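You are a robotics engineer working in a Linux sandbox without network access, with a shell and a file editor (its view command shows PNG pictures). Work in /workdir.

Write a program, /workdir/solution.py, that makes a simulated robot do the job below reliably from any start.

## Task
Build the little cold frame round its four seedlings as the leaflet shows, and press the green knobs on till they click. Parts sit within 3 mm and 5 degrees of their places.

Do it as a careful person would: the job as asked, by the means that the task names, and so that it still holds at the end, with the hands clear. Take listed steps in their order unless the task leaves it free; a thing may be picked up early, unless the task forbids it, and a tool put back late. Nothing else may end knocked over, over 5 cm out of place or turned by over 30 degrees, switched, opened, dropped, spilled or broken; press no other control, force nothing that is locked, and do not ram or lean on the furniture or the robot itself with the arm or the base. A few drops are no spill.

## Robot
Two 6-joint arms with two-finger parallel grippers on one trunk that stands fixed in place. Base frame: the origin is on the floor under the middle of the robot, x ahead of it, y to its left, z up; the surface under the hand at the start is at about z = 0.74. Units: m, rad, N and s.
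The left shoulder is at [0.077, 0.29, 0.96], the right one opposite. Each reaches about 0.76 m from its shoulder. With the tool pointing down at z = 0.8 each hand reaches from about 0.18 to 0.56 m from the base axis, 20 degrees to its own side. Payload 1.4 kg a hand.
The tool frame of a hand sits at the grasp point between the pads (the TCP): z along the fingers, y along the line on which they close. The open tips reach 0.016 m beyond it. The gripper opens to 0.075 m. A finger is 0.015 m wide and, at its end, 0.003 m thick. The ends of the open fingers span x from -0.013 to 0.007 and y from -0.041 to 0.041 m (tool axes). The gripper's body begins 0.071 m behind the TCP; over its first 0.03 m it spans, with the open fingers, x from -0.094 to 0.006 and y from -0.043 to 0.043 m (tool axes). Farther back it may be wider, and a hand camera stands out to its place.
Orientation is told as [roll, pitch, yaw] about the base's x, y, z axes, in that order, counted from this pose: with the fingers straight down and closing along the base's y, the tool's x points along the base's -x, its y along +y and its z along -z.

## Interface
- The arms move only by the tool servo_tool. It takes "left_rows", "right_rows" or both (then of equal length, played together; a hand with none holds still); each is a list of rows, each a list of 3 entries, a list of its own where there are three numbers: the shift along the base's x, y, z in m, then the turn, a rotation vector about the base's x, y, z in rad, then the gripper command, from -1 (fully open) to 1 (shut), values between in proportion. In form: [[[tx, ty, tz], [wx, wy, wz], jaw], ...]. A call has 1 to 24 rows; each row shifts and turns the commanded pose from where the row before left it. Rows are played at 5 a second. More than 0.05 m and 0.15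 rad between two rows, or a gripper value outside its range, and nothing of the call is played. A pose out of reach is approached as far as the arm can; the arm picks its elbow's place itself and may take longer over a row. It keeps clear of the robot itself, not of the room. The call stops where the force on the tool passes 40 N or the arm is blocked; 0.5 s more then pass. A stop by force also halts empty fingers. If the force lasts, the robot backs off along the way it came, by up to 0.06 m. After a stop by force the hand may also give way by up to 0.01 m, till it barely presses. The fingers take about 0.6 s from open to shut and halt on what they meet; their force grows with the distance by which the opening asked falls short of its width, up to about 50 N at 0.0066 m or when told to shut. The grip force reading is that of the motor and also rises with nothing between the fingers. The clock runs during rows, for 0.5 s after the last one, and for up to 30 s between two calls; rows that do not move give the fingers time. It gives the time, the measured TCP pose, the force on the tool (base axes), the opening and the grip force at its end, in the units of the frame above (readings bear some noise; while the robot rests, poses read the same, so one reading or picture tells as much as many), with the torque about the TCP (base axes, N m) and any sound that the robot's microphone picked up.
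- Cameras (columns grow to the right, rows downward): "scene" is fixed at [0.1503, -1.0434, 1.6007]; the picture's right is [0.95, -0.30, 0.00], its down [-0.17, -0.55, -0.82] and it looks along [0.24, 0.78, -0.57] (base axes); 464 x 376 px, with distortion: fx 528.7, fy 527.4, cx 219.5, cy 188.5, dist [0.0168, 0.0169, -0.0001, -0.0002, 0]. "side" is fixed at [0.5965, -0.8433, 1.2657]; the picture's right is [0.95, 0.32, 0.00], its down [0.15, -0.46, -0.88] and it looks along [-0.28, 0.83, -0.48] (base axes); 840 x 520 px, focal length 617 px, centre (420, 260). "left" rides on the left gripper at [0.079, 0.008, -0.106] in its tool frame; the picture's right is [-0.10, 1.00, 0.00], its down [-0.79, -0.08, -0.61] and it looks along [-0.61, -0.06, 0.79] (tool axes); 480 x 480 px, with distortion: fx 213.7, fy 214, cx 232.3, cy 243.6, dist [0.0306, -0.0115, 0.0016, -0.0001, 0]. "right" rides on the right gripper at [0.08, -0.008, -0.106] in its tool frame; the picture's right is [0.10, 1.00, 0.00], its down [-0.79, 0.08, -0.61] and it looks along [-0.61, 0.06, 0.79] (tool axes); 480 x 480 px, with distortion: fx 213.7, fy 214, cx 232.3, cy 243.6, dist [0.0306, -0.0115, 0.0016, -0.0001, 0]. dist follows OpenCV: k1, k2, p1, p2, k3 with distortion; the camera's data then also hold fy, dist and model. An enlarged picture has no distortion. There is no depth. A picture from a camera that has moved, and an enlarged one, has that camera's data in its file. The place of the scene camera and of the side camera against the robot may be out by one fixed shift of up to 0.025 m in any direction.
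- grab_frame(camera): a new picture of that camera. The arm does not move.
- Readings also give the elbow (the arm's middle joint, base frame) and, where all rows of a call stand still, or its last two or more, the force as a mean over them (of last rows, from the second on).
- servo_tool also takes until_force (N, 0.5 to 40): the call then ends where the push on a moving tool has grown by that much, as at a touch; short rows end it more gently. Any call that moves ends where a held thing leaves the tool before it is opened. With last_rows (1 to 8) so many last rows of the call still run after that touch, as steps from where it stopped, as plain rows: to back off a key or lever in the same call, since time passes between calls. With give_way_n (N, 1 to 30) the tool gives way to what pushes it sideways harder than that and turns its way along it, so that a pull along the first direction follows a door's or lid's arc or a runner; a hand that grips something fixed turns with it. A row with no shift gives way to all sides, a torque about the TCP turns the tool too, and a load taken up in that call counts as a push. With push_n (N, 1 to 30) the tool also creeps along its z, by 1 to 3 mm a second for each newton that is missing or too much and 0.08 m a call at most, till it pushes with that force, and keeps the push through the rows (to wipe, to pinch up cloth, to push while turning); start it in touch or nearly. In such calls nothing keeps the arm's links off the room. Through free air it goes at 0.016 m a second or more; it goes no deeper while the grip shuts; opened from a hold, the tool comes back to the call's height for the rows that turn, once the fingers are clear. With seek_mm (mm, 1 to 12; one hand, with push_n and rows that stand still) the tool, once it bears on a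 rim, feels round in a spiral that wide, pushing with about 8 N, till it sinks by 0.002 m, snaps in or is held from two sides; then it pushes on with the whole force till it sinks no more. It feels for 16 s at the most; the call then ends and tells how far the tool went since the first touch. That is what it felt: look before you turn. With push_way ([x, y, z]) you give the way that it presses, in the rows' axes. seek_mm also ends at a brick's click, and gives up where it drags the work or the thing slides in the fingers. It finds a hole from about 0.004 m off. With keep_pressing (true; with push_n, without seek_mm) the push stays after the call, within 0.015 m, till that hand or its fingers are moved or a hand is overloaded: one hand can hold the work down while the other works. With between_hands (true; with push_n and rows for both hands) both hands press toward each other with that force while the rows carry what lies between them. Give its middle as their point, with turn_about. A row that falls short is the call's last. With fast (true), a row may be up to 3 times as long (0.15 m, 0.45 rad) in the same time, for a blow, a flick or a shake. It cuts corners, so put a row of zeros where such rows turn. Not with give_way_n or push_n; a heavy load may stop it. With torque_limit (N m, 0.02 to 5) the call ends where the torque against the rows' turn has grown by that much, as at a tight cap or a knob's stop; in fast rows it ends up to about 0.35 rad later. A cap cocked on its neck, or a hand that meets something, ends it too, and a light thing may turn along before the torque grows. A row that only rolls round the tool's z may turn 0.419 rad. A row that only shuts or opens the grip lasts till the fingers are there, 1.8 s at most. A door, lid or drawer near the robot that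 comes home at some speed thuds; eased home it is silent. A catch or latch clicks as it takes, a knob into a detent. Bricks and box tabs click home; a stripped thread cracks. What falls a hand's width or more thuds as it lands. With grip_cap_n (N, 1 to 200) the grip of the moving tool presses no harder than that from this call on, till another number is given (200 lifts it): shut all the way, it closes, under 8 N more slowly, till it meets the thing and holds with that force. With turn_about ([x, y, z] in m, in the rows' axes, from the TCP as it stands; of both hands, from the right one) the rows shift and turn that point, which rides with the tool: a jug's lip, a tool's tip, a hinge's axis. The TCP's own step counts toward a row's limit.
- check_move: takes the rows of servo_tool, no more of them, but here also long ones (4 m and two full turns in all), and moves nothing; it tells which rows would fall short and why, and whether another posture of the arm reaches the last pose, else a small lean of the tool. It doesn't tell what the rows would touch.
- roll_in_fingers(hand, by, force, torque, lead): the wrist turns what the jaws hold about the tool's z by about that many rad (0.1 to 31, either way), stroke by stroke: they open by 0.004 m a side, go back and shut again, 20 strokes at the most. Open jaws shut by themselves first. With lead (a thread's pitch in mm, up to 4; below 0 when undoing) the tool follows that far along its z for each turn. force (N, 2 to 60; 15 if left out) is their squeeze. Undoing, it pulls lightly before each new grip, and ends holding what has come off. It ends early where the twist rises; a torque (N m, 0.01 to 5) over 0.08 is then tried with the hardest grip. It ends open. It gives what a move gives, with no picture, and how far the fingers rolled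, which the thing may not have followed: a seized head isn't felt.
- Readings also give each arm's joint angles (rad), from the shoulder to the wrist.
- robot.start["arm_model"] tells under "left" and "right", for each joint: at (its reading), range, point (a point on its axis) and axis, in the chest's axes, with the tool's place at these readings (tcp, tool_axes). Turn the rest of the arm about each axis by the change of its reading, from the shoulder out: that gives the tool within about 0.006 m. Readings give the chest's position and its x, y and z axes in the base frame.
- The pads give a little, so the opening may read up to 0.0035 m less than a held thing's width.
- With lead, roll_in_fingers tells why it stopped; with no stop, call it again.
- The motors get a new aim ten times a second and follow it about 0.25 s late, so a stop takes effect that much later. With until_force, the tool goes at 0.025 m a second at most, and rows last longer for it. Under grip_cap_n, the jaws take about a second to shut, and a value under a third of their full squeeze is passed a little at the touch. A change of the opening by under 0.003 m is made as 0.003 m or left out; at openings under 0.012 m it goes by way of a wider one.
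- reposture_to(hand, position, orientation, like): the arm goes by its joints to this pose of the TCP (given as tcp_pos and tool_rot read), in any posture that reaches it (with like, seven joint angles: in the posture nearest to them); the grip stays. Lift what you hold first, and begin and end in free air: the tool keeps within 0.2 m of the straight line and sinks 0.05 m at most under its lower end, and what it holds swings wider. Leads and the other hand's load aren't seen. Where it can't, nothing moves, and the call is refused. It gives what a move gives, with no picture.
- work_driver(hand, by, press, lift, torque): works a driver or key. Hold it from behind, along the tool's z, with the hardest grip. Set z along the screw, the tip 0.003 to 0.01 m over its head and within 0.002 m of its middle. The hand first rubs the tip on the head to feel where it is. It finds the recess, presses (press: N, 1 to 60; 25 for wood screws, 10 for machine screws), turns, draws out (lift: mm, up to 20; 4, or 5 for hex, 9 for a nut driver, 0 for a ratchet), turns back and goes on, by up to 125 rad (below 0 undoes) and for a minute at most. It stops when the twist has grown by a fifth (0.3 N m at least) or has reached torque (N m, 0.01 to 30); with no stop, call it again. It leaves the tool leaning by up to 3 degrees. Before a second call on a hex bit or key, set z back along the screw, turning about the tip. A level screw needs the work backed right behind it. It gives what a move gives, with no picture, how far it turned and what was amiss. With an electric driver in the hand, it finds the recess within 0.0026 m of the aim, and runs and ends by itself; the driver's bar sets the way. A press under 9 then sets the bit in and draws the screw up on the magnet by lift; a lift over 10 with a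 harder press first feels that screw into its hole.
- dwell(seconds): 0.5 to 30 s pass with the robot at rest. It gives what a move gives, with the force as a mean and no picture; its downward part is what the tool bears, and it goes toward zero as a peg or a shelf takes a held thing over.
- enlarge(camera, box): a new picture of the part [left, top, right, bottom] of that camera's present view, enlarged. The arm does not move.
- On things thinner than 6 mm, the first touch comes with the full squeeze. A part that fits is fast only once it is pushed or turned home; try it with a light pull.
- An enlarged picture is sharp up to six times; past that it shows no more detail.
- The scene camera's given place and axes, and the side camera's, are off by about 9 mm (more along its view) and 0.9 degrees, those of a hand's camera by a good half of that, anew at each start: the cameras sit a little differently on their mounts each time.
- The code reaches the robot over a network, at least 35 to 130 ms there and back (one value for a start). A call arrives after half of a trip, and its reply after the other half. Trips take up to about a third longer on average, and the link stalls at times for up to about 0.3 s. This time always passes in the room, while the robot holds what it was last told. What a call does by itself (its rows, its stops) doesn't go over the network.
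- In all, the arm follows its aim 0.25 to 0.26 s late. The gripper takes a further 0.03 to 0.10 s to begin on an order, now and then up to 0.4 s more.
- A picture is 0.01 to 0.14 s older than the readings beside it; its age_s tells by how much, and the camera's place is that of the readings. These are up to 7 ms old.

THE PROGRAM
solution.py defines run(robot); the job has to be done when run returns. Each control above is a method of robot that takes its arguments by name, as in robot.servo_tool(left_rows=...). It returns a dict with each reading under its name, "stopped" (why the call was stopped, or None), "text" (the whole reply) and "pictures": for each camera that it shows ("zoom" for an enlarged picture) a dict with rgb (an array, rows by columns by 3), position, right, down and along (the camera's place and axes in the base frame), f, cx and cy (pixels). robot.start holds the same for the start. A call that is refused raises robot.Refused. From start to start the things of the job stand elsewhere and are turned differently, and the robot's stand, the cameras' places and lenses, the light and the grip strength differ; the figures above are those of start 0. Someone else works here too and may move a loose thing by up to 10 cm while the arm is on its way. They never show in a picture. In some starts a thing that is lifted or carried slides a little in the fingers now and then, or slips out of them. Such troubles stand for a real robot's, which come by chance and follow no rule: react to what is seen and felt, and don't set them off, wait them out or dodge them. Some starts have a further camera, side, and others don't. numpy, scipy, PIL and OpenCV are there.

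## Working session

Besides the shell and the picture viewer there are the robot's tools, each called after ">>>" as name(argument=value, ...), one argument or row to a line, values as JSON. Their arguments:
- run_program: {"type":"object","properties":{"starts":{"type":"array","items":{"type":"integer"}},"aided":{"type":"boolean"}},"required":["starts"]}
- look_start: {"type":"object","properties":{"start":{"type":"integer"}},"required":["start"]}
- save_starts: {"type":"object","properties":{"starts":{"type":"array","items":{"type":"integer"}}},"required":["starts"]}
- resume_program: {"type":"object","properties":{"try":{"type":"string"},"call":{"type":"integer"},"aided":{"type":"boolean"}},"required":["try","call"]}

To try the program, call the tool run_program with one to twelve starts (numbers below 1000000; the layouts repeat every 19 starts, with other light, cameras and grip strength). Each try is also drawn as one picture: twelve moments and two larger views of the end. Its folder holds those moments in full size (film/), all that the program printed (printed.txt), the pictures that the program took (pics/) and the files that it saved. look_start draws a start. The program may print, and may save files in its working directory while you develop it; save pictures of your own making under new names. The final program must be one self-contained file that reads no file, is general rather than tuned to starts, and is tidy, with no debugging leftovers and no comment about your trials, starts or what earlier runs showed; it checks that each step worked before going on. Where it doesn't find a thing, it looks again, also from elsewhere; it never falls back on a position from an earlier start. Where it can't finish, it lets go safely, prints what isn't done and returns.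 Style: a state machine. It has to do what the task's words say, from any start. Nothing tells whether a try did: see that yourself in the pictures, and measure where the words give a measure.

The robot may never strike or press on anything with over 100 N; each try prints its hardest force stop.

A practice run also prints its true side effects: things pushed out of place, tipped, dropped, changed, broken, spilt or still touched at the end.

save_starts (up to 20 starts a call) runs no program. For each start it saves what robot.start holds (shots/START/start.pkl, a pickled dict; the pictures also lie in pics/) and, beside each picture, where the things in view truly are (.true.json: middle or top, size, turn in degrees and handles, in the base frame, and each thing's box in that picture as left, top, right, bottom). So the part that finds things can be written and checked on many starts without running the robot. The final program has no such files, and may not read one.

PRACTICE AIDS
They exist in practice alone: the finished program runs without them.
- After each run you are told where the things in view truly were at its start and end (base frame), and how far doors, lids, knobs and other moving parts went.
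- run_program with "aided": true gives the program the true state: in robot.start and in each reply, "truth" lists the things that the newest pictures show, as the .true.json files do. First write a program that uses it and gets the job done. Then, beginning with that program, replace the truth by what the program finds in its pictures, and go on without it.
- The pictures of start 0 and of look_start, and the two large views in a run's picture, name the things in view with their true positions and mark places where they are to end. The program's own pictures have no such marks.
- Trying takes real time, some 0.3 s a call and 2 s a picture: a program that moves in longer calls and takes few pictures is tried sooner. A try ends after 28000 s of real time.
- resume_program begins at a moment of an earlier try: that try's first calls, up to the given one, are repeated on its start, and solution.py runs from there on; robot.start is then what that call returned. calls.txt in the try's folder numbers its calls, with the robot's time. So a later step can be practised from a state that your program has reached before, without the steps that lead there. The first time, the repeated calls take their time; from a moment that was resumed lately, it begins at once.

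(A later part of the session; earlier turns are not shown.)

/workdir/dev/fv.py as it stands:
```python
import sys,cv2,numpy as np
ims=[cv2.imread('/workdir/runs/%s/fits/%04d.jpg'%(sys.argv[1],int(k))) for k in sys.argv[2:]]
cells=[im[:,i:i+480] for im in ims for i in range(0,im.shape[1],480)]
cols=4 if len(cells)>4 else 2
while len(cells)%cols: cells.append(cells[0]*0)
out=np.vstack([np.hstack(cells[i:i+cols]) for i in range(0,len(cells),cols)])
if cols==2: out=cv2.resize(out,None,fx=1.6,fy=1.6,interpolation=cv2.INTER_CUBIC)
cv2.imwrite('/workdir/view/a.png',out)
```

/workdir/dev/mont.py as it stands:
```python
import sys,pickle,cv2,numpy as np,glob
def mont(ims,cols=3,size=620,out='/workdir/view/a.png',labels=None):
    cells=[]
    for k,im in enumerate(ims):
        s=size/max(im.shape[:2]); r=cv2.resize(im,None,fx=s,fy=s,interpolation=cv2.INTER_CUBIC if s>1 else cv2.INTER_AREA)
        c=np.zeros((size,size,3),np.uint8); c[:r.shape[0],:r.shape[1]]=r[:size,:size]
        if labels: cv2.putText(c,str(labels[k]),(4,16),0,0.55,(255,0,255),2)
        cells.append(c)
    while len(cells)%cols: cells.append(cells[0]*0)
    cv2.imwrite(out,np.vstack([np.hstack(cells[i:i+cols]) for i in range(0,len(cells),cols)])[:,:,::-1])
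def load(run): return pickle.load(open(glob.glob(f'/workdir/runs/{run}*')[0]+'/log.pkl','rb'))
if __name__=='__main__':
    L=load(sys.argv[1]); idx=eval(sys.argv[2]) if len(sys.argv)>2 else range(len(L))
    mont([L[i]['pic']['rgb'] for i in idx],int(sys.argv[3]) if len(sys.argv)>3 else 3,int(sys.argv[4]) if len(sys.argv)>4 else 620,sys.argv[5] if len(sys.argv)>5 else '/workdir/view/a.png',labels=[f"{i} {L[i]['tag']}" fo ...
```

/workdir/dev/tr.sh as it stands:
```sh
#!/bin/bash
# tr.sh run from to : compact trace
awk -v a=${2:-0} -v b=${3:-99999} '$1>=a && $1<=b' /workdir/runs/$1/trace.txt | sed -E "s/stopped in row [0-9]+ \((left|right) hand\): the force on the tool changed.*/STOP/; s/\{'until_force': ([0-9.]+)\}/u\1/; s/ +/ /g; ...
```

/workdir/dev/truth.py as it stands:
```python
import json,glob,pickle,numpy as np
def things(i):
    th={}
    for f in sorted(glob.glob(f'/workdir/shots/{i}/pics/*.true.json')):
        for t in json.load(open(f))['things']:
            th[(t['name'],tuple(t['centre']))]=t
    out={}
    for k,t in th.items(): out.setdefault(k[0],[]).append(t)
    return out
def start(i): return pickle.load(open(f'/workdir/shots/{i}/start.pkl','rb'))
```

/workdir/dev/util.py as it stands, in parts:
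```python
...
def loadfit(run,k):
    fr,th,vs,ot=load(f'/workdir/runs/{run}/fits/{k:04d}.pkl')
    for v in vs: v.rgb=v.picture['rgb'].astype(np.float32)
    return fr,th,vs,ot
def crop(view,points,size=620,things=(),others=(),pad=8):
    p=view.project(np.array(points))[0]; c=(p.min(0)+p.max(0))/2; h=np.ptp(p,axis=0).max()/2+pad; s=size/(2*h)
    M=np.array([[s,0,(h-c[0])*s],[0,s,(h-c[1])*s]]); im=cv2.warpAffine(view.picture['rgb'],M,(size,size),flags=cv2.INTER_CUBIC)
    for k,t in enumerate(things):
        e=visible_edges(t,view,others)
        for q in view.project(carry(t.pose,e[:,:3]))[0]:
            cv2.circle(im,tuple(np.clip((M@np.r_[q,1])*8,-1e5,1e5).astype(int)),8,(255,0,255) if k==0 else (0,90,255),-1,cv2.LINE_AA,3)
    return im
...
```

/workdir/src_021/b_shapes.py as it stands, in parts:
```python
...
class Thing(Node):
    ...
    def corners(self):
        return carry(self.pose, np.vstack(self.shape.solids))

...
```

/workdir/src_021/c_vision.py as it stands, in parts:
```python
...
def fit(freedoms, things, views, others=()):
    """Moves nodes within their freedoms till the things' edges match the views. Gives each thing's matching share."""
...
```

```bash
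cd /workdir; grep -E "STATE grasp|TROUBLE" runs/021_start24/trace.txt | sed -E "s/ +/ /g" | cut -c1-140 | sed -n 12,26p; W=150 bash dev/tr.sh 021_start24 560 965 | grep -v -E "check_rack|find_again| u10 " | grep -A400 "grasp left short" | cut -c1-135 | awk 'NR<=45 || NR>=150'
```

```text
 300 378.4 TROUBLE the pot is not where it should be
 336 426.6 STATE grasp right pot [ 504.45 -533.88 740. ] to [391. 15. 752.] tilt 20
 364 459.2 STATE grasp right pot [556.56 -79.98 740. ] to [391. -69. 752.] tilt 20
 395 486.8 STATE grasp right post [ 538.33 -297.36 765.05] to [485. 68. 762.] tilt 40
 453 529.0 STATE grasp right post [ 532.24 -241.93 765.34] to [ 356. -123. 762.] tilt 10
 491 562.5 STATE grasp right post [ 527.98 -351.72 764.44] to [ 487. -122. 762.] tilt 20
 530 596.4 STATE grasp right post [ 533.02 -185.18 765.26] to [355. 67. 762.] tilt 10
 565 629.4 STATE grasp left short pane [484.72 199.1 745.88] to [ 421. -122. 762.] tilt 50
 916 837.7 TROUBLE the short pane does not go in
 963 871.8 TROUBLE the short pane is not where it should be
 999 920.2 STATE grasp left short pane [473.39 207. 745.94] to [ 422. -123. 762.] tilt 50
1004 929.9 TROUBLE the short pane is not where it should be
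1038 976.0 STATE grasp left short pane [468.28 205.47 745.33] to [ 421. -124. 762.] tilt 50
1050 987.5 TROUBLE the short pane is not where it should be
1085 1036.9 STATE grasp left short pane [464.99 210.54 744.14] to [420. 68. 762.] tilt 20
565 STATE grasp left short pane [484.72 199.1 745.88] to [ 421. -122. 762.] tilt 50
568 fit 214 sight short pane [0.36 0.38] pane 4.8/0.0 hand 3.3/0.5 short 2.9/2.3
569 l 3 rows u12 at [515.2, 169.2, 844.6] F [0.3, -1.0, -0.1] w 19.9 g 0.1 
570 l 1 rows u12 at [513.3, 167.0, 842.8] F [1.1, 0.5, -0.4] w 19.9 g 0.1 
571 fit 215 sight short pane [0.43 0.13] pane 4.6/1.1 hand 2.4/0.4 short 0.4/0.0
572 l 1 rows u12 at [515.5, 162.7, 844.4] F [-1.8, 0.6, -0.6] w 19.9 g 0.1 
573 l 1 rows u12 at [515.2, 163.5, 843.0] F [-1.7, -0.5, 0.5] w 19.9 g 0.2 
574 l 1 rows u12 at [515.6, 163.3, 843.4] F [-0.8, 0.1, 0.5] w 19.9 g 0.0 
575 l 1 rows u12 at [513.7, 163.5, 841.7] F [1.1, 0.1, -0.1] w 19.9 g 0.1 
576 fit 216 sight short pane [0.47 0.14] pane 0.8/0.4 hand 0.5/0.5 short 0.2/0.3
577 l 1 rows {'grip_cap_n': 200} at [513.4, 162.8, 842.8] F [-1.5, -0.3, -0.1] w 3.1 g 57.6 
578 STATE carry
579 fit 217 carry short pane [0.59] short 2.1/1.2
581 STATE insert
583 fit 218 measure short pane [0.57 0.95 0.74 0.87 0.78 0.61] base 2.0/0.2 hand 4.3/0.8 hand 0.5/0.2 short 1.0/1.1
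583 off [ -3.04 2.85 126.61] [ 0.62 0.87 -0.55] miss 4.6
589 fit 219 measure short pane [0.48 0.92 0.86 0.82 0.76 0.71] base 0.1/0.1 hand 0.4/0.3 hand 0.3/0.1 short 0.3/0.3
589 off [ 2.19 -1.58 126.85] [-0.21 -0.29 0.41] miss 3.0
593 fit 220 measure short pane [0.51 0.93 0.75 0.88 0.78 0.67] base 0.2/0.1 hand 0.4/0.3 hand 0.4/0.1 short 0.4/0.6
593 off [ 0.23 0.85 125.9 ] [ 0.24 -0.07 0.05] miss 0.9
599 fit 221 measure short pane [0.29 0.81 0.87 0.58 0.15 0.74] base 0.2/0.0 hand 3.2/0.2 hand 0.2/0.1 short 0.6/0.6
599 off [ 1.26 -1.44 101.54] [-0.02 -0.53 0.37] miss 2.2
603 fit 222 measure short pane [0.32 0.72 0.74 0.34 0.14 0.73] base 1.0/0.0 hand 2.8/0.3 hand 1.7/0.1 short 2.1/1.2
603 off [ 3.1 0.82 91.18] [ 0.49 -0.15 -0.65] miss 3.5
609 fit 223 measure short pane [0.36 0.72 0.69 0.42 0.14 0.71] base 0.3/0.0 hand 2.2/0.3 hand 0.9/0.1 short 2.0/1.3
609 off [-4.16 1.17 94.42] [-0.43 0.99 -0.51] miss 4.5
615 fit 224 measure short pane [0.32 0.8 0.7 0.4 0.14 0.67] base 0.5/0.1 hand 1.9/0.2 hand 1.6/0.3 short 1.0/1.1
615 off [ 2.4 0.01 96.51] [0.24 0.12 0.41] miss 2.5
619 fit 225 measure short pane [0.28 0.75 0.84 0.46 0.18 0.68] base 0.1/0.1 hand 2.5/0.2 hand 0.7/0.1 short 2.8/1.4
619 off [ 1.17 -1.25 96.1 ] [-0.45 -0.22 1.2 ] miss 2.8
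625 fit 226 measure short pane [0.3 0.75 0.66 0.3 0.2 0.66] base 0.5/0.3 hand 2.6/0.3 hand 2.9/0.3 short 1.2/0.9
625 off [-3.11 1.32 94.59] [ 0.7 0.26 -0.89] miss 3.8
631 fit 227 measure short pane [0.27 0.82 0.85 0.41 0.25 0.71] base 0.6/0.3 hand 1.8/0.2 hand 1.6/0.3 short 2.4/0.9
631 off [ 0.29 -1.02 94.5 ] [-0.46 0.04 0.53] miss 1.6
632 l 1 rows u8 at [447.4, -143.8, 948.8] F [0.5, -0.9, 6.1] w 3.1 g 58.2 
633 l 4 rows u8 at [452.5, -150.4, 954.4] F [-0.1, 0.3, 3.0] w 3.1 g 57.5 STOP
635 fit 228 measure short pane [0.32 0.8 0.8 0.73 0.45 0.68] base 1.4/0.0 hand 2.2/0.4 hand 1.0/0.2 short 2.5/1.8
635 off [ 13.68 -11.05 93.7 ] [-3.11 -3.85 -0.17] miss 17.7
638 fit 229 measure short pane [0.35 0.8 0.8 0.76 0.48 0.69] base 0.2/0.1 hand 1.8/0.4 hand 0.6/0.2 short 2.8/2.0
638 off [ 15.93 -10.95 93.18] [-3.23 -5.65 -0.24] miss 19.5
644 fit 230 measure short pane [0.32 0.79 0.7 0.4 0.71 0.65] base 2.2/0.0 hand 1.6/0.2 hand 1.1/0.3 short 1.2/1.5
644 off [-3.58 -0.01 92.62] [ 0.31 -1.31 0.36] miss 3.6
650 fit 231 measure short pane [0.34 0.81 0.67 0.44 0.74 0.63] base 0.1/0.0 hand 0.3/0.4 hand 0.2/0.0 short 2.3/2.0
650 off [-2.38 1.43 92.46] [-0.56 2.58 0.14] miss 2.9
656 fit 232 measure short pane [0.33 0.78 0.68 0.28 0.76 0.66] base 0.8/0.0 hand 1.0/0.3 hand 0.9/0.0 short 2.9/1.1
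884 fit 280 measure short pane [0.31 0.79 0.68 0.21 0.49 0.61] base 1.3/0.1 hand 1.0/0.2 hand 0.8/0.2 short 0.8/1.3
884 off [ 3.15 0.02 97.49] [ 0.28 -1.02 0.15] miss 3.2
887 fit 281 measure short pane [0.34 0.78 0.68 0.1 0.5 0.57] base 1.3/0.1 hand 1.5/0.1 hand 0.9/0.1 short 1.8/1.0
887 off [ 3.67 0.03 95.44] [ 0.2 -0.57 0.33] miss 3.7
893 fit 282 measure short pane [0.27 0.74 0.72 0.18 0.55 0.61] base 1.4/0.3 hand 1.4/0.5 hand 1.2/0.3 short 1.6/0.3
893 off [ 3.71 -1.47 96.47] [ 0.25 -0.31 1.61] miss 4.9
898 fit 283 measure short pane [0.28 0.81 0.75 0.06 0.45 0.58] base 0.7/0.1 hand 1.0/0.4 hand 0.7/0.2 short 2.9/0.2
898 off [ 1.43 1.56 92.89] [-0.54 0.34 -0.9 ] miss 2.9
904 fit 284 measure short pane [0.27 0.79 0.71 0.24 0.69 0.56] base 1.0/0.3 hand 2.1/0.2 hand 1.0/0.3 short 2.0/0.5
904 off [ 4.52 1.88 100.24] [-0.4 -0.19 -0.16] miss 5.0
909 fit 285 measure short pane [0.31 0.79 0.69 0.11 0.42 0.57] base 0.7/0.2 hand 0.7/0.6 hand 1.3/0.3 short 2.3/2.0
909 off [ 4.27 -0.05 93.88] [ 0.57 -1.64 -0.08] miss 4.3
910 l 1 rows u8 at [427.5, -142.3, 931.4] F [2.0, -2.4, 0.0] w 3.1 g 58.2 
911 l 3 rows u8 at [431.3, -142.9, 931.7] F [-1.4, 3.1, -0.3] w 3.1 g 57.8 STOP
913 fit 286 measure short pane [0.35 0.83 0.68 0. 0.48 0.62] base 0.6/0.0 hand 2.4/0.2 hand 1.0/0.1 short 7.5/3.7
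913 off [15.06 2.36 81.13] [-0.33 -6.21 -0.11] miss 15.6
916 fit 287 measure short pane [0.32 0.81 0.66 0. 0.51 0.61] base 2.1/0.5 hand 1.9/0.9 hand 2.2/0.5 short 5.0/2.4
916 off [18.03 3.79 88.66] [-1.48 -7.75 -0.98] miss 19.2
916 TROUBLE the short pane does not go in
916 STATE recover
917 STATE carry
918 fit 288 carry short pane [0.59] short 3.4/1.2
920 STATE insert
922 fit 289 measure short pane [0.27 0.45] pane 0.7/0.9 hand 2.0/0.5 hand 3.8/0.8 short 2.5/1.0
922 off [ -3.57 2.88 124.39] [ 0.94 -0.02 2.43] miss 5.9
926 fit 290 measure short pane [0.24 0.58] pane 4.2/0.7 hand 0.7/0.5 hand 1.5/0.3 short 1.0/0.6
926 off [ 3.43 -5.99 124.13] [ 0.11 -0.27 0.18] miss 6.9
931 fit 291 measure short pane [0.25 0.58] pane 1.0/0.1 hand 1.8/0.3 hand 0.7/0.3 short 3.3/1.4
931 off [ 0.47 -1.46 126.98] [-0.41 0.17 -0.13] miss 1.6
937 fit 292 measure short pane [0.31 0.45] pane 0.9/0.0 hand 1.6/0.1 hand 1.0/0.2 short 2.4/2.0
937 off [ 3.57 -0. 17.74] [-1.72 -0.42 -0.41] miss 3.9
941 fit 293 measure short pane [0.32 0.45] pane 2.0/0.2 hand 3.2/0.5 hand 1.1/0.3 short 1.2/1.6
941 off [ 3.24 -1.54 18.37] [-0.87 -1.38 -0.3 ] miss 3.8
946 fit 294 measure short pane [0.35 0.47] pane 2.5/0.1 hand 2.9/0.4 hand 2.2/0.1 short 3.6/1.0
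946 off [ 2.97 -6.1 20.76] [-0.68 -0.46 0.01] miss 6.8
949 fit 295 measure short pane [0.34 0.58] pane 3.1/0.1 hand 3.2/0.3 hand 2.6/0.2 short 1.4/1.2
949 off [-0.29 -4.08 21.27] [-0.75 0.32 -0.02] miss 4.1
952 fit 296 measure short pane [0.34 0.58] pane 1.3/0.1 hand 1.7/0.1 hand 1.3/0.1 short 0.7/1.3
952 off [-0.79 -0.55 20.78] [-0.84 -0.56 0.03] miss 1.0
953 l 1 rows u8 at [491.9, 199.1, 848.1] F [0.6, 0.4, 0.6] w 3.1 g 58.8 
954 l 1 rows u8 at [492.6, 199.2, 832.0] F [0.3, -0.1, 0.3] w 3.1 g 57.8 
956 fit 297 measure short pane [0.3 0.59] pane 1.1/0.1 hand 2.3/0.2 hand 0.9/0.1 short 2.7/0.7
956 off [-1.28 2.44 -1.31] [-1.22 -0.42 0.39] miss 2.8
956 STATE release
957 l 1 rows {} at [492.3, 199.3, 831.6] F [0.0, 0.4, 0.1] w 10.1 g 0.0 
958 STATE verify
960 fit 298 measure short pane [0.23 0.69] pane 0.5/0.0 hand 1.4/0.1 hand 0.3/0.1 short 1.8/2.7
960 off [0. 0. 0.] [0. 0. 0.] miss 0.0
963 fit 299 measure short pane [0.16 0.62] pane 0.4/0.0 hand 0.5/0.5 hand 0.3/0.1 short 2.6/2.6
963 off [0. 0. 0.] [0. 0. 0.] miss 0.0
963 TROUBLE the short pane is not where it should be
963 STATE recover
964 l 1 rows {} at [494.4, 195.4, 907.8] F [1.7, -0.7, -0.2] w 19.9 g 0.0 
965 STATE choose
965 STATE survey
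```

```bash
cd /workdir; python dev/fv.py 021_start24 214 215 220 221 223
```

```text
(no output)
```

View /workdir/view/a.png

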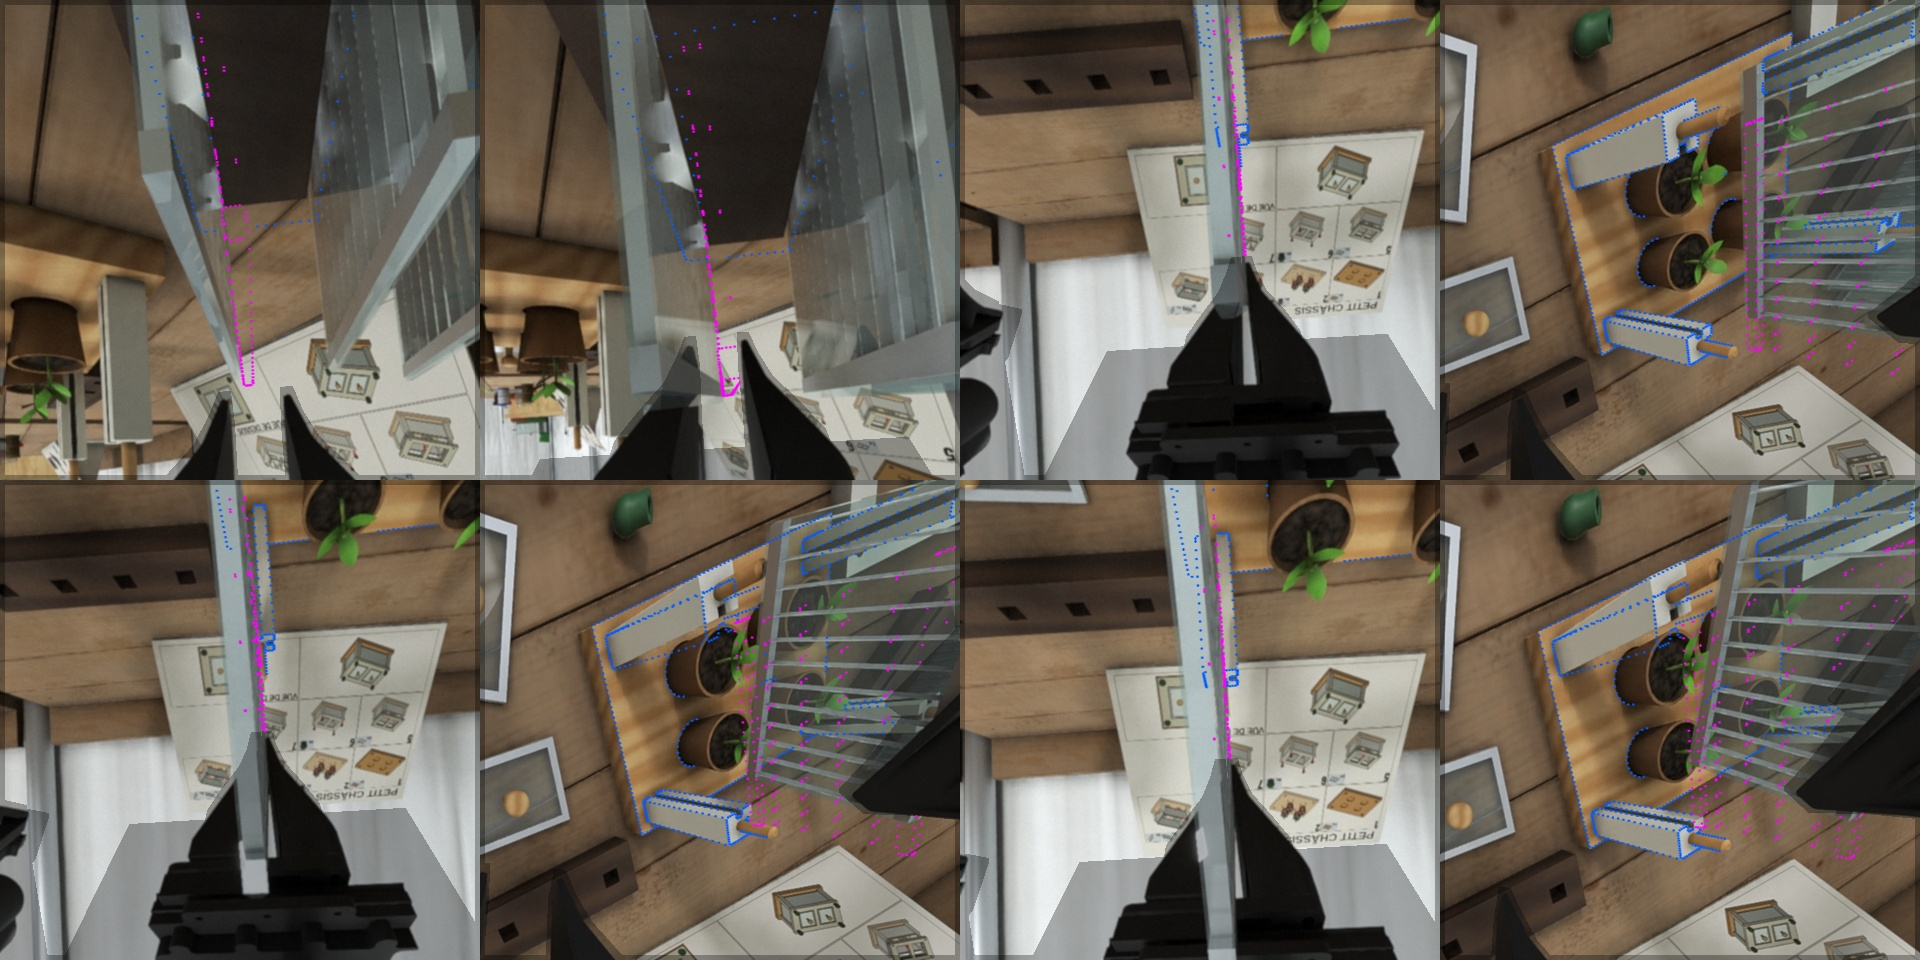

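```bash
cd /workdir; grep -E "check_rack|find_again" runs/021_start24/trace.txt | grep -E "pane" | head -48 | sed -E "s/ +/ /g" | cut -c1-100; python dev/fv.py 021_start24 11 13 15 16; cat dev/util.py
```

```text
 62 90.0 fit 11 check_rack pane rack [0.53] pane 17.7/0.6
 62 90.0 fit 12 check_rack pane rack [0.54] pane 0.0/0.0
 62 90.0 fit 13 check_rack short pane [0.55] short 0.2/1.6
 62 90.0 fit 14 check_rack short pane [0.59] short 0.1/1.7
 62 90.0 fit 15 check_rack long pane [0.64] long 0.5/1.9
 62 90.0 fit 16 check_rack long pane [0.52] long 0.6/2.1
 93 133.4 fit 27 find_again pane rack [0.46] pane 18.3/0.9
 93 133.4 fit 28 find_again pane rack [0.47] pane 2.9/0.9
 93 133.4 fit 29 find_again pane rack [0.21] pane 12.9/0.1
 93 133.4 fit 30 find_again pane rack [0.19] pane 14.6/0.9
 97 140.7 fit 37 check_rack pane rack [0.52] pane 16.3/0.9
 97 140.7 fit 38 check_rack pane rack [0.52] pane 0.1/0.0
 97 140.7 fit 39 check_rack short pane [0.55] short 0.3/0.2
 97 140.7 fit 40 check_rack short pane [0.6] short 0.3/0.1
 97 140.7 fit 41 check_rack long pane [0.62] long 0.1/0.3
 97 140.7 fit 42 check_rack long pane [0.56] long 0.2/0.4
 211 276.2 fit 78 find_again pane rack [0.49] pane 16.5/1.1
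 211 276.2 fit 79 find_again pane rack [0.48] pane 7.4/1.1
 211 276.2 fit 80 find_again pane rack [0.19] pane 8.9/1.0
 211 276.2 fit 81 find_again pane rack [0.24] pane 9.6/0.2
 215 283.4 fit 88 check_rack pane rack [0.52] pane 20.1/1.3
 215 283.4 fit 89 check_rack pane rack [0.53] pane 0.1/0.0
 215 283.4 fit 90 check_rack short pane [0.55] short 0.2/0.2
 215 283.4 fit 91 check_rack short pane [0.57] short 0.3/0.3
 215 283.4 fit 92 check_rack long pane [0.63] long 0.6/0.3
 215 283.4 fit 93 check_rack long pane [0.54] long 0.6/0.3
 252 331.0 fit 104 find_again pane rack [0.37] pane 12.8/0.2
 252 331.0 fit 105 find_again pane rack [0.51] pane 3.0/0.7
 252 331.0 fit 106 find_again pane rack [0.16] pane 14.2/0.7
 252 331.0 fit 107 find_again pane rack [0.25] pane 13.7/0.5
 256 338.7 fit 114 check_rack pane rack [0.52] pane 17.7/0.7
 256 338.7 fit 115 check_rack pane rack [0.52] pane 0.1/0.0
 256 338.7 fit 116 check_rack short pane [0.55] short 0.3/0.2
 256 338.7 fit 117 check_rack short pane [0.57] short 0.2/0.1
 256 338.7 fit 118 check_rack long pane [0.65] long 0.2/0.3
 256 338.7 fit 119 check_rack long pane [0.56] long 0.5/0.5
 332 418.2 fit 139 find_again pane rack [0.51] pane 18.2/0.6
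 332 418.2 fit 140 find_again pane rack [0.52] pane 6.4/0.5
 332 418.2 fit 141 find_again pane rack [0.23] pane 12.6/0.6
 332 418.2 fit 142 find_again pane rack [0.28] pane 12.2/0.3
 336 426.6 fit 149 check_rack pane rack [0.53] pane 16.6/0.7
 336 426.6 fit 150 check_rack pane rack [0.53] pane 0.1/0.0
 336 426.6 fit 151 check_rack short pane [0.55] short 0.1/0.1
 336 426.6 fit 152 check_rack short pane [0.6] short 0.1/0.1
 336 426.6 fit 153 check_rack long pane [0.65] long 0.1/0.1
 336 426.6 fit 154 check_rack long pane [0.56] long 0.2/0.1
 995 912.6 fit 308 find_again pane rack [0.48] pane 2.0/0.3
 995 912.6 fit 309 find_again pane rack [0.48] pane 3.4/3.4
import sys,time,glob,pickle; sys.path.insert(0,'/workdir/src')
import importlib,os
_last=sorted(glob.glob('/workdir/src/[a-z]_*.py'))[-1]
globals().update({k:v for k,v in vars(importlib.import_module(os.path.basename(_last)[:-3])).items() if not k.startswith('__')})
from mont import mont
import truth
exec(open('/workdir/dev/suffix.py').read())
def log(run):
    f=open(glob.glob(f'/workdir/runs/{run}')[0]+'/log.pkl','rb'); L=[]
    while True:
        try: L.append(pickle.load(f))
        except EOFError: return L
def data(run): return pickle.load(open(glob.glob(f'/workdir/runs/{run}')[0]+'/data.pkl','rb'))
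def loadfit(run,k):
    fr,th,vs,ot=load(f'/workdir/runs/{run}/fits/{k:04d}.pkl')
    for v in vs: v.rgb=v.picture['rgb'].astype(np.float32)
    return fr,th,vs,ot
def crop(view,points,size=620,things=(),others=(),pad=8):
    p=view.project(np.array(points))[0]; c=(p.min(0)+p.max(0))/2; h=np.ptp(p,axis=0).max()/2+pad; s=size/(2*h)
    M=np.array([[s,0,(h-c[0])*s],[0,s,(h-c[1])*s]]); im=cv2.warpAffine(view.picture['rgb'],M,(size,size),flags=cv2.INTER_CUBIC)
    for k,t in enumerate(things):
        e=visible_edges(t,view,others)
        for q in view.project(carry(t.pose,e[:,:3]))[0]:
            cv2.circle(im,tuple(np.clip((M@np.r_[q,1])*8,-1e5,1e5).astype(int)),8,(255,0,255) if k==0 else (0,90,255),-1,cv2.LINE_AA,3)
    return im
def rectify(view,pose,xr,zr,y=0,res=8):
    X,Z=np.meshgrid(np.arange(xr[0],xr[1],1/res),np.arange(zr[1],zr[0],-1/res))
    p=view.project(carry(pose,np.stack([X,0*X+y,Z],-1).reshape(-1,3)*MM))[0].reshape(X.shape+(2,)).astype(np.float32)
    im=cv2.remap(view.picture['rgb'],p,None,cv2.INTER_CUBIC)
    for x in range(int(xr[0])//10*10,int(xr[1]),10): cv2.line(im,(int((x-xr[0])*res),0),(int((x-xr[0])*res),14),(255,0,0)); cv2.putText(im,str(x),(int((x-xr[0])*res),26),0,.4,(255,0,0))
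    for z in range(int(zr[0])//10*10,int(zr[1]),10): cv2.line(im,(0,int((zr[1]-z)*res)),(14,int((zr[1]-z)*res)),(255,0,0)); cv2.putText(im,str(z),(14,int((zr[1]-z)*res)),0,.4,(255,0,0))
    return im
```

View /workdir/view/a.png

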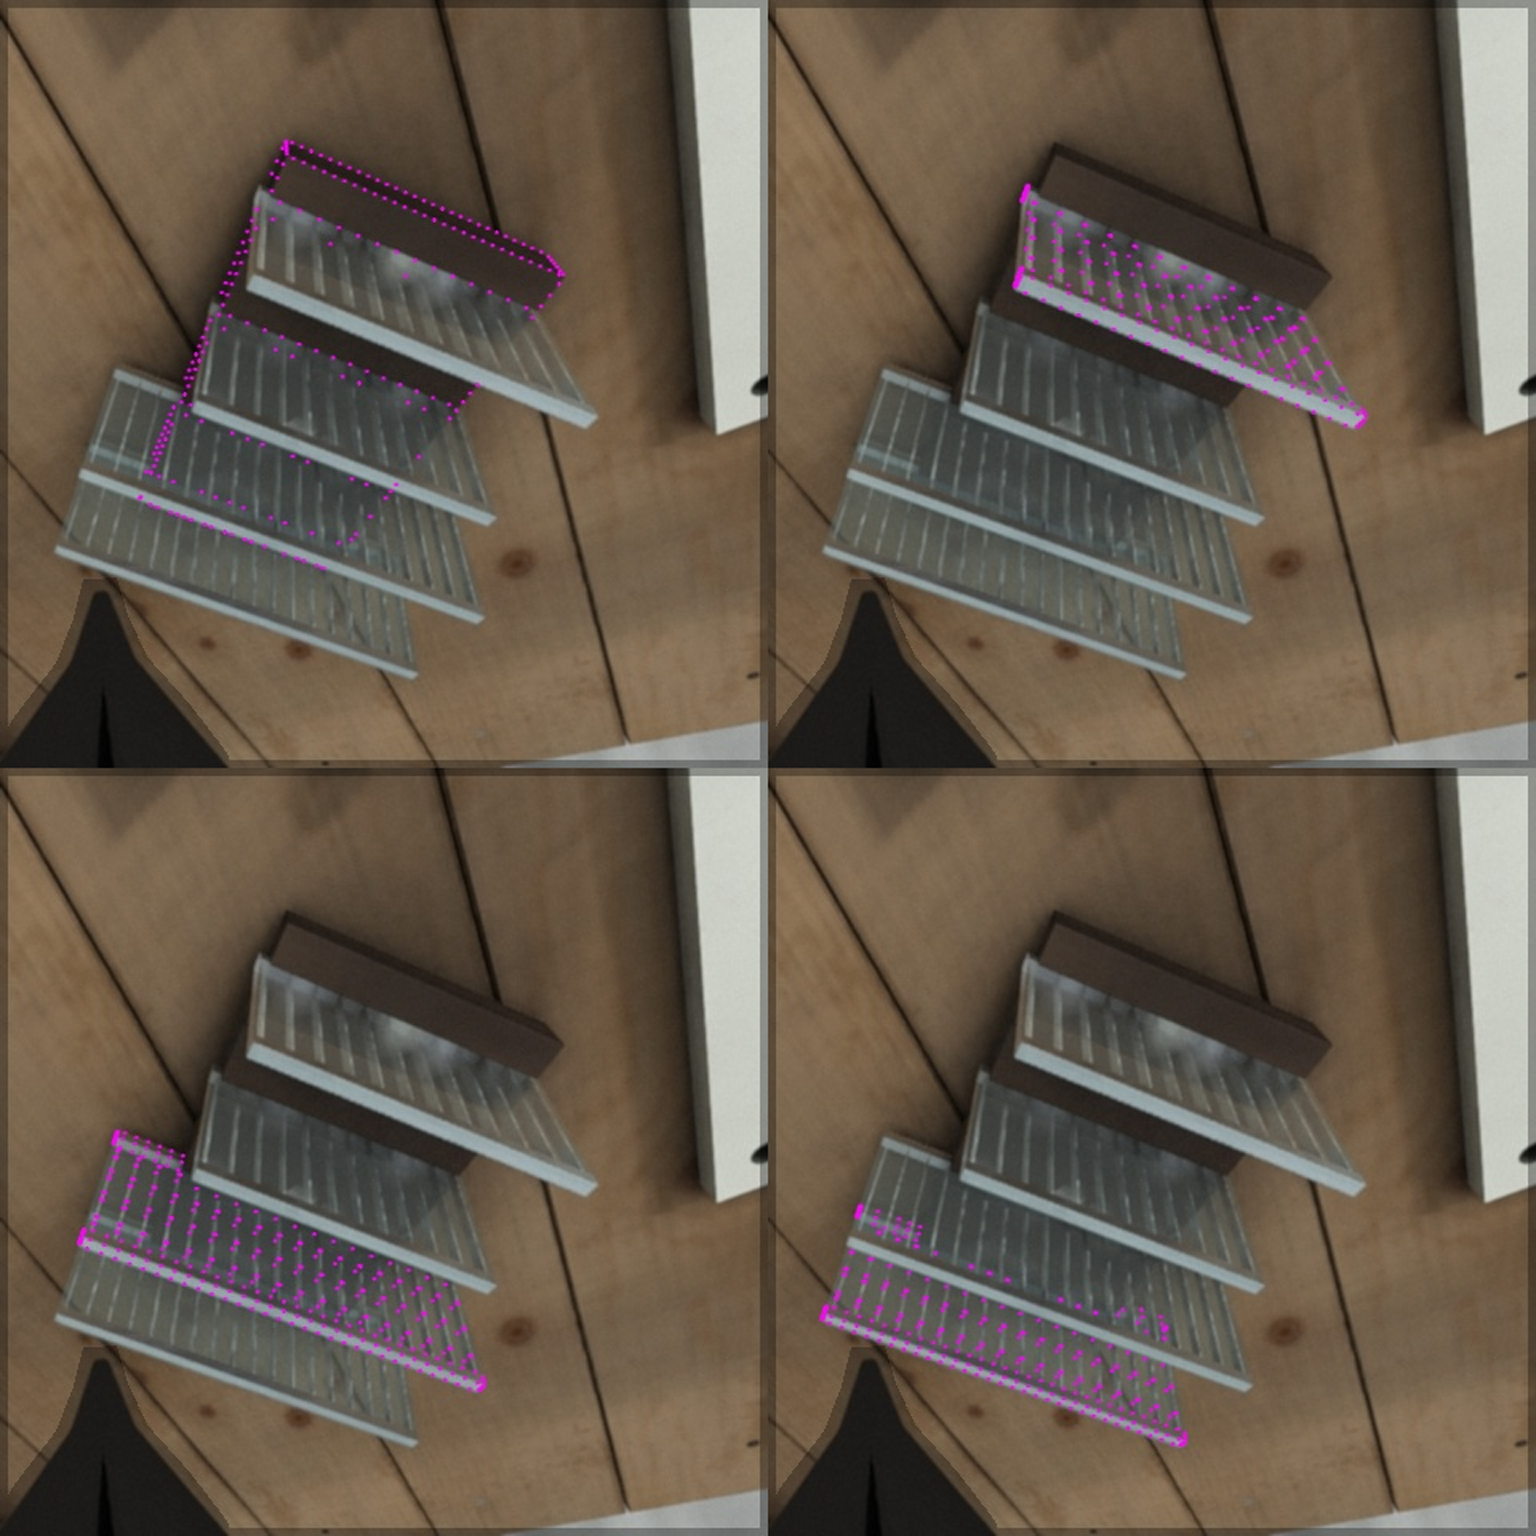

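```bash
cd /workdir; grep -E "STATE grasp|TROUBLE" runs/021_start26/trace.txt | sed -E "s/ +/ /g" | cut -c1-140 | tail -18 | head -9; W=150 bash dev/tr.sh 021_start26 640 826 | grep -v -E "check_rack|find_again| u10 " | tail -92 | cut -c1-135 | awk 'NR<=40 || NR>=80'
```

```text
 406 481.7 STATE grasp left short pane [464.04 313.83 745.71] to [339. 152. 762.] tilt 20
 446 525.6 STATE grasp left long pane [502.99 308.36 745.88] to [422. 71. 762.] tilt 10
 490 573.2 STATE grasp left long pane [543.13 304.95 745.82] to [294. 47. 762.] tilt 10
 519 612.0 STATE grasp left frame [289.06 352.53 740. ] to [358. 59. 854.] tilt 0
 552 642.8 STATE grasp left knob [497.09 72.99 740. ] to [311. -47. 870.] tilt 20
 602 691.7 STATE grasp right knob [558.68 -89.37 740. ] to [439. -22. 870.] tilt 30
 646 739.1 STATE grasp left knob [560.13 37.37 740. ] to [404. 164. 870.] tilt 30
 694 786.2 STATE grasp left knob [555.68 161.48 740. ] to [277. 140. 870.] tilt 20
 822 871.9 TROUBLE the knob does not go in
698 l 1 rows u12 at [561.2, 156.0, 765.6] F [-2.4, 0.6, 0.0] w 37.8 g 0.1 
699 l 1 rows u12 at [562.5, 156.2, 765.1] F [0.7, -0.5, -0.3] w 37.8 g 0.0 
700 l 1 rows u12 at [562.5, 156.0, 764.9] F [-1.9, -0.5, 0.6] w 37.8 g 0.1 
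701 fit 183 sight knob [0.58] hand 1.2/0.3 knob 0.7/0.0
702 l 1 rows {'grip_cap_n': 200} at [562.7, 154.9, 764.3] F [-1.3, 0.3, 0.7] w 20.5 g 54.0 
703 STATE carry
704 fit 184 carry knob [0.64] knob 4.2/1.6
707 STATE insert
709 fit 185 measure knob [0.66 0.84 0.58 0.7 0. ] frame 0.4/0.3 hand 0.5/0.3 hand 0.3/0.2 knob 1.1/0.9
709 off [-0.61 1.08 39.68] [-0.5 1.05 -0.33] miss 1.2
713 fit 186 measure knob [0.59 0.84 0.68 0.68 0. ] frame 0.2/0.0 hand 0.5/0.2 hand 0.3/0.1 knob 1.9/0.6
713 off [ 1.2 -0.59 13.57] [-0.03 -0.54 -0. ] miss 1.3
719 fit 187 measure knob [0.42 0.83 0.7 0.68 0. ] frame 0.2/0.0 hand 0.9/0.2 hand 0.2/0.0 knob 0.1/0.1
719 off [-0.6 -0.73 14.44] [-0.2 -0.05 -0.05] miss 0.9
720 l 1 rows u8 at [279.9, 133.0, 903.4] F [-1.3, 0.9, 0.8] w 20.0 g 52.7 STOP
722 fit 188 measure knob [0.54 0.82 0.65 0.67 0. ] frame 0.1/0.1 hand 1.0/0.2 hand 0.6/0.1 knob 0.2/0.7
722 off [-0.66 -0.36 9.77] [-0.64 -0.7 0.04] miss 0.8
725 fit 189 measure knob [0.51 0.83 0.71 0.65 0. ] frame 0.1/0.0 hand 0.2/0.2 hand 0.0/0.0 knob 0.3/0.5
725 off [-0.53 -0.31 14.67] [-0.11 -0.7 -0.15] miss 0.6
726 l 1 rows u8 at [280.3, 132.1, 903.2] F [-1.0, 0.3, -0.3] w 20.0 g 52.9 STOP
728 fit 190 measure knob [0.52 0.82 0.69 0.68 0. ] frame 0.3/0.0 hand 0.4/0.1 hand 0.2/0.0 knob 0.2/0.6
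728 off [ 0.03 -0.64 9.62] [-0.76 -1.43 -0.15] miss 0.6
731 fit 191 measure knob [0.5 0.84 0.63 0.65 0. ] frame 0.1/0.0 hand 0.4/0.2 hand 0.1/0.0 knob 0.2/1.0
731 off [-0.92 0.01 14.83] [-0.29 -0.28 -0.11] miss 0.9
735 fit 192 measure knob [0.52 0.85 0.7 0.64 0. ] frame 0.0/0.0 hand 0.1/0.1 hand 0.1/0.0 knob 0.3/0.8
735 off [ 0.42 -1.01 15.58] [ 0.49 0.47 -0.12] miss 1.1
736 l 1 rows u8 at [280.3, 131.7, 903.2] F [-0.1, 0.9, 3.1] w 20.0 g 52.7 STOP
738 fit 193 measure knob [0.52 0.81 0.69 0.68 0. ] frame 0.7/0.0 hand 0.5/0.2 hand 0.6/0.2 knob 0.8/2.3
738 off [-0.38 -0.64 9.77] [-0.89 -1.71 -0.08] miss 0.7
741 fit 194 measure knob [0.51 0.84 0.7 0.65 0. ] frame 0.8/0.0 hand 0.4/0.2 hand 0.5/0.1 knob 0.7/0.3
741 off [ 0.38 -0.74 14.56] [-0.57 -1.41 -0.24] miss 0.8
744 fit 195 measure knob [0.49 0.85 0.68 0.64 0. ] frame 0.2/0.0 hand 0.6/0.1 hand 0.2/0.0 knob 0.4/0.7
744 off [ 0.72 -0.59 15.36] [-0.54 0.51 0.08] miss 0.9
747 fit 196 measure knob [0.51 0.84 0.64 0.65 0. ] frame 0.2/0.0 hand 0.2/0.2 hand 0.2/0.0 knob 0.9/0.9
747 off [ 0.59 1.31 15.39] [-0.45 -0.37 0.2 ] miss 1.4
748 l 1 rows u8 at [279.7, 134.5, 903.1] F [-1.3, 1.0, 0.2] w 20.0 g 53.2 STOP
750 fit 197 measure knob [0.52 0.84 0.46 0.66 0. ] frame 0.0/0.0 hand 0.4/0.2 hand 0.2/0.1 knob 0.4/3.9
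750 off [-0.44 2.46 10.12] [-3.39 -2.83 0.33] miss 2.5
753 fit 198 measure knob [0.56 0.85 0.6 0.64 0. ] frame 0.1/0.0 hand 0.1/0.1 hand 0.1/0.0 knob 0.9/2.6
753 off [-0.79 2.65 15.46] [-5.21 -4.38 0.43] miss 2.8
819 off [ 0.64 0.69 12.39] [ 0.08 0.62 -0.19] miss 0.9
822 fit 216 measure knob [0.51 0.88 0. 0.71 0. ] frame 0.2/0.0 hand 1.4/0.2 hand 0.3/0.1 knob 0.3/0.4
822 off [ 1.15 0.27 15.76] [-0.33 0.72 -0.26] miss 1.2
822 TROUBLE the knob does not go in
822 STATE recover
823 STATE carry
824 fit 217 carry knob [0.4] knob 0.3/1.9
824 TROUBLE the knob can not be brought to its place as it is held
824 STATE recover
825 STATE carry
826 fit 218 carry knob [0.39] knob 0.2/0.1
826 TROUBLE the knob can not be brought to its place as it is held
826 STATE recover
```

```bash
cd /workdir; cat > dev/cv.py <<'E'
from util import *
run=sys.argv[1]; ims=[]
for k in sys.argv[2:]:
    fr,th,vs,ot=loadfit(run,int(k)); fit(fr,th,vs,ot)
    for v in vs: ims.append(crop(v,th[0].corners(),400,th[:1],ot,pad=35))
while len(ims)%4: ims.append(ims[0]*0)
cv2.imwrite('/workdir/view/a.png',np.vstack([np.hstack(ims[i:i+4]) for i in range(0,len(ims),4)])[...,::-1])
E
export OMP_NUM_THREADS=1 OPENBLAS_NUM_THREADS=1; cd dev; python cv.py 021_start26 182 183 185 187 188 193 197
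```

```text
(no output)
```

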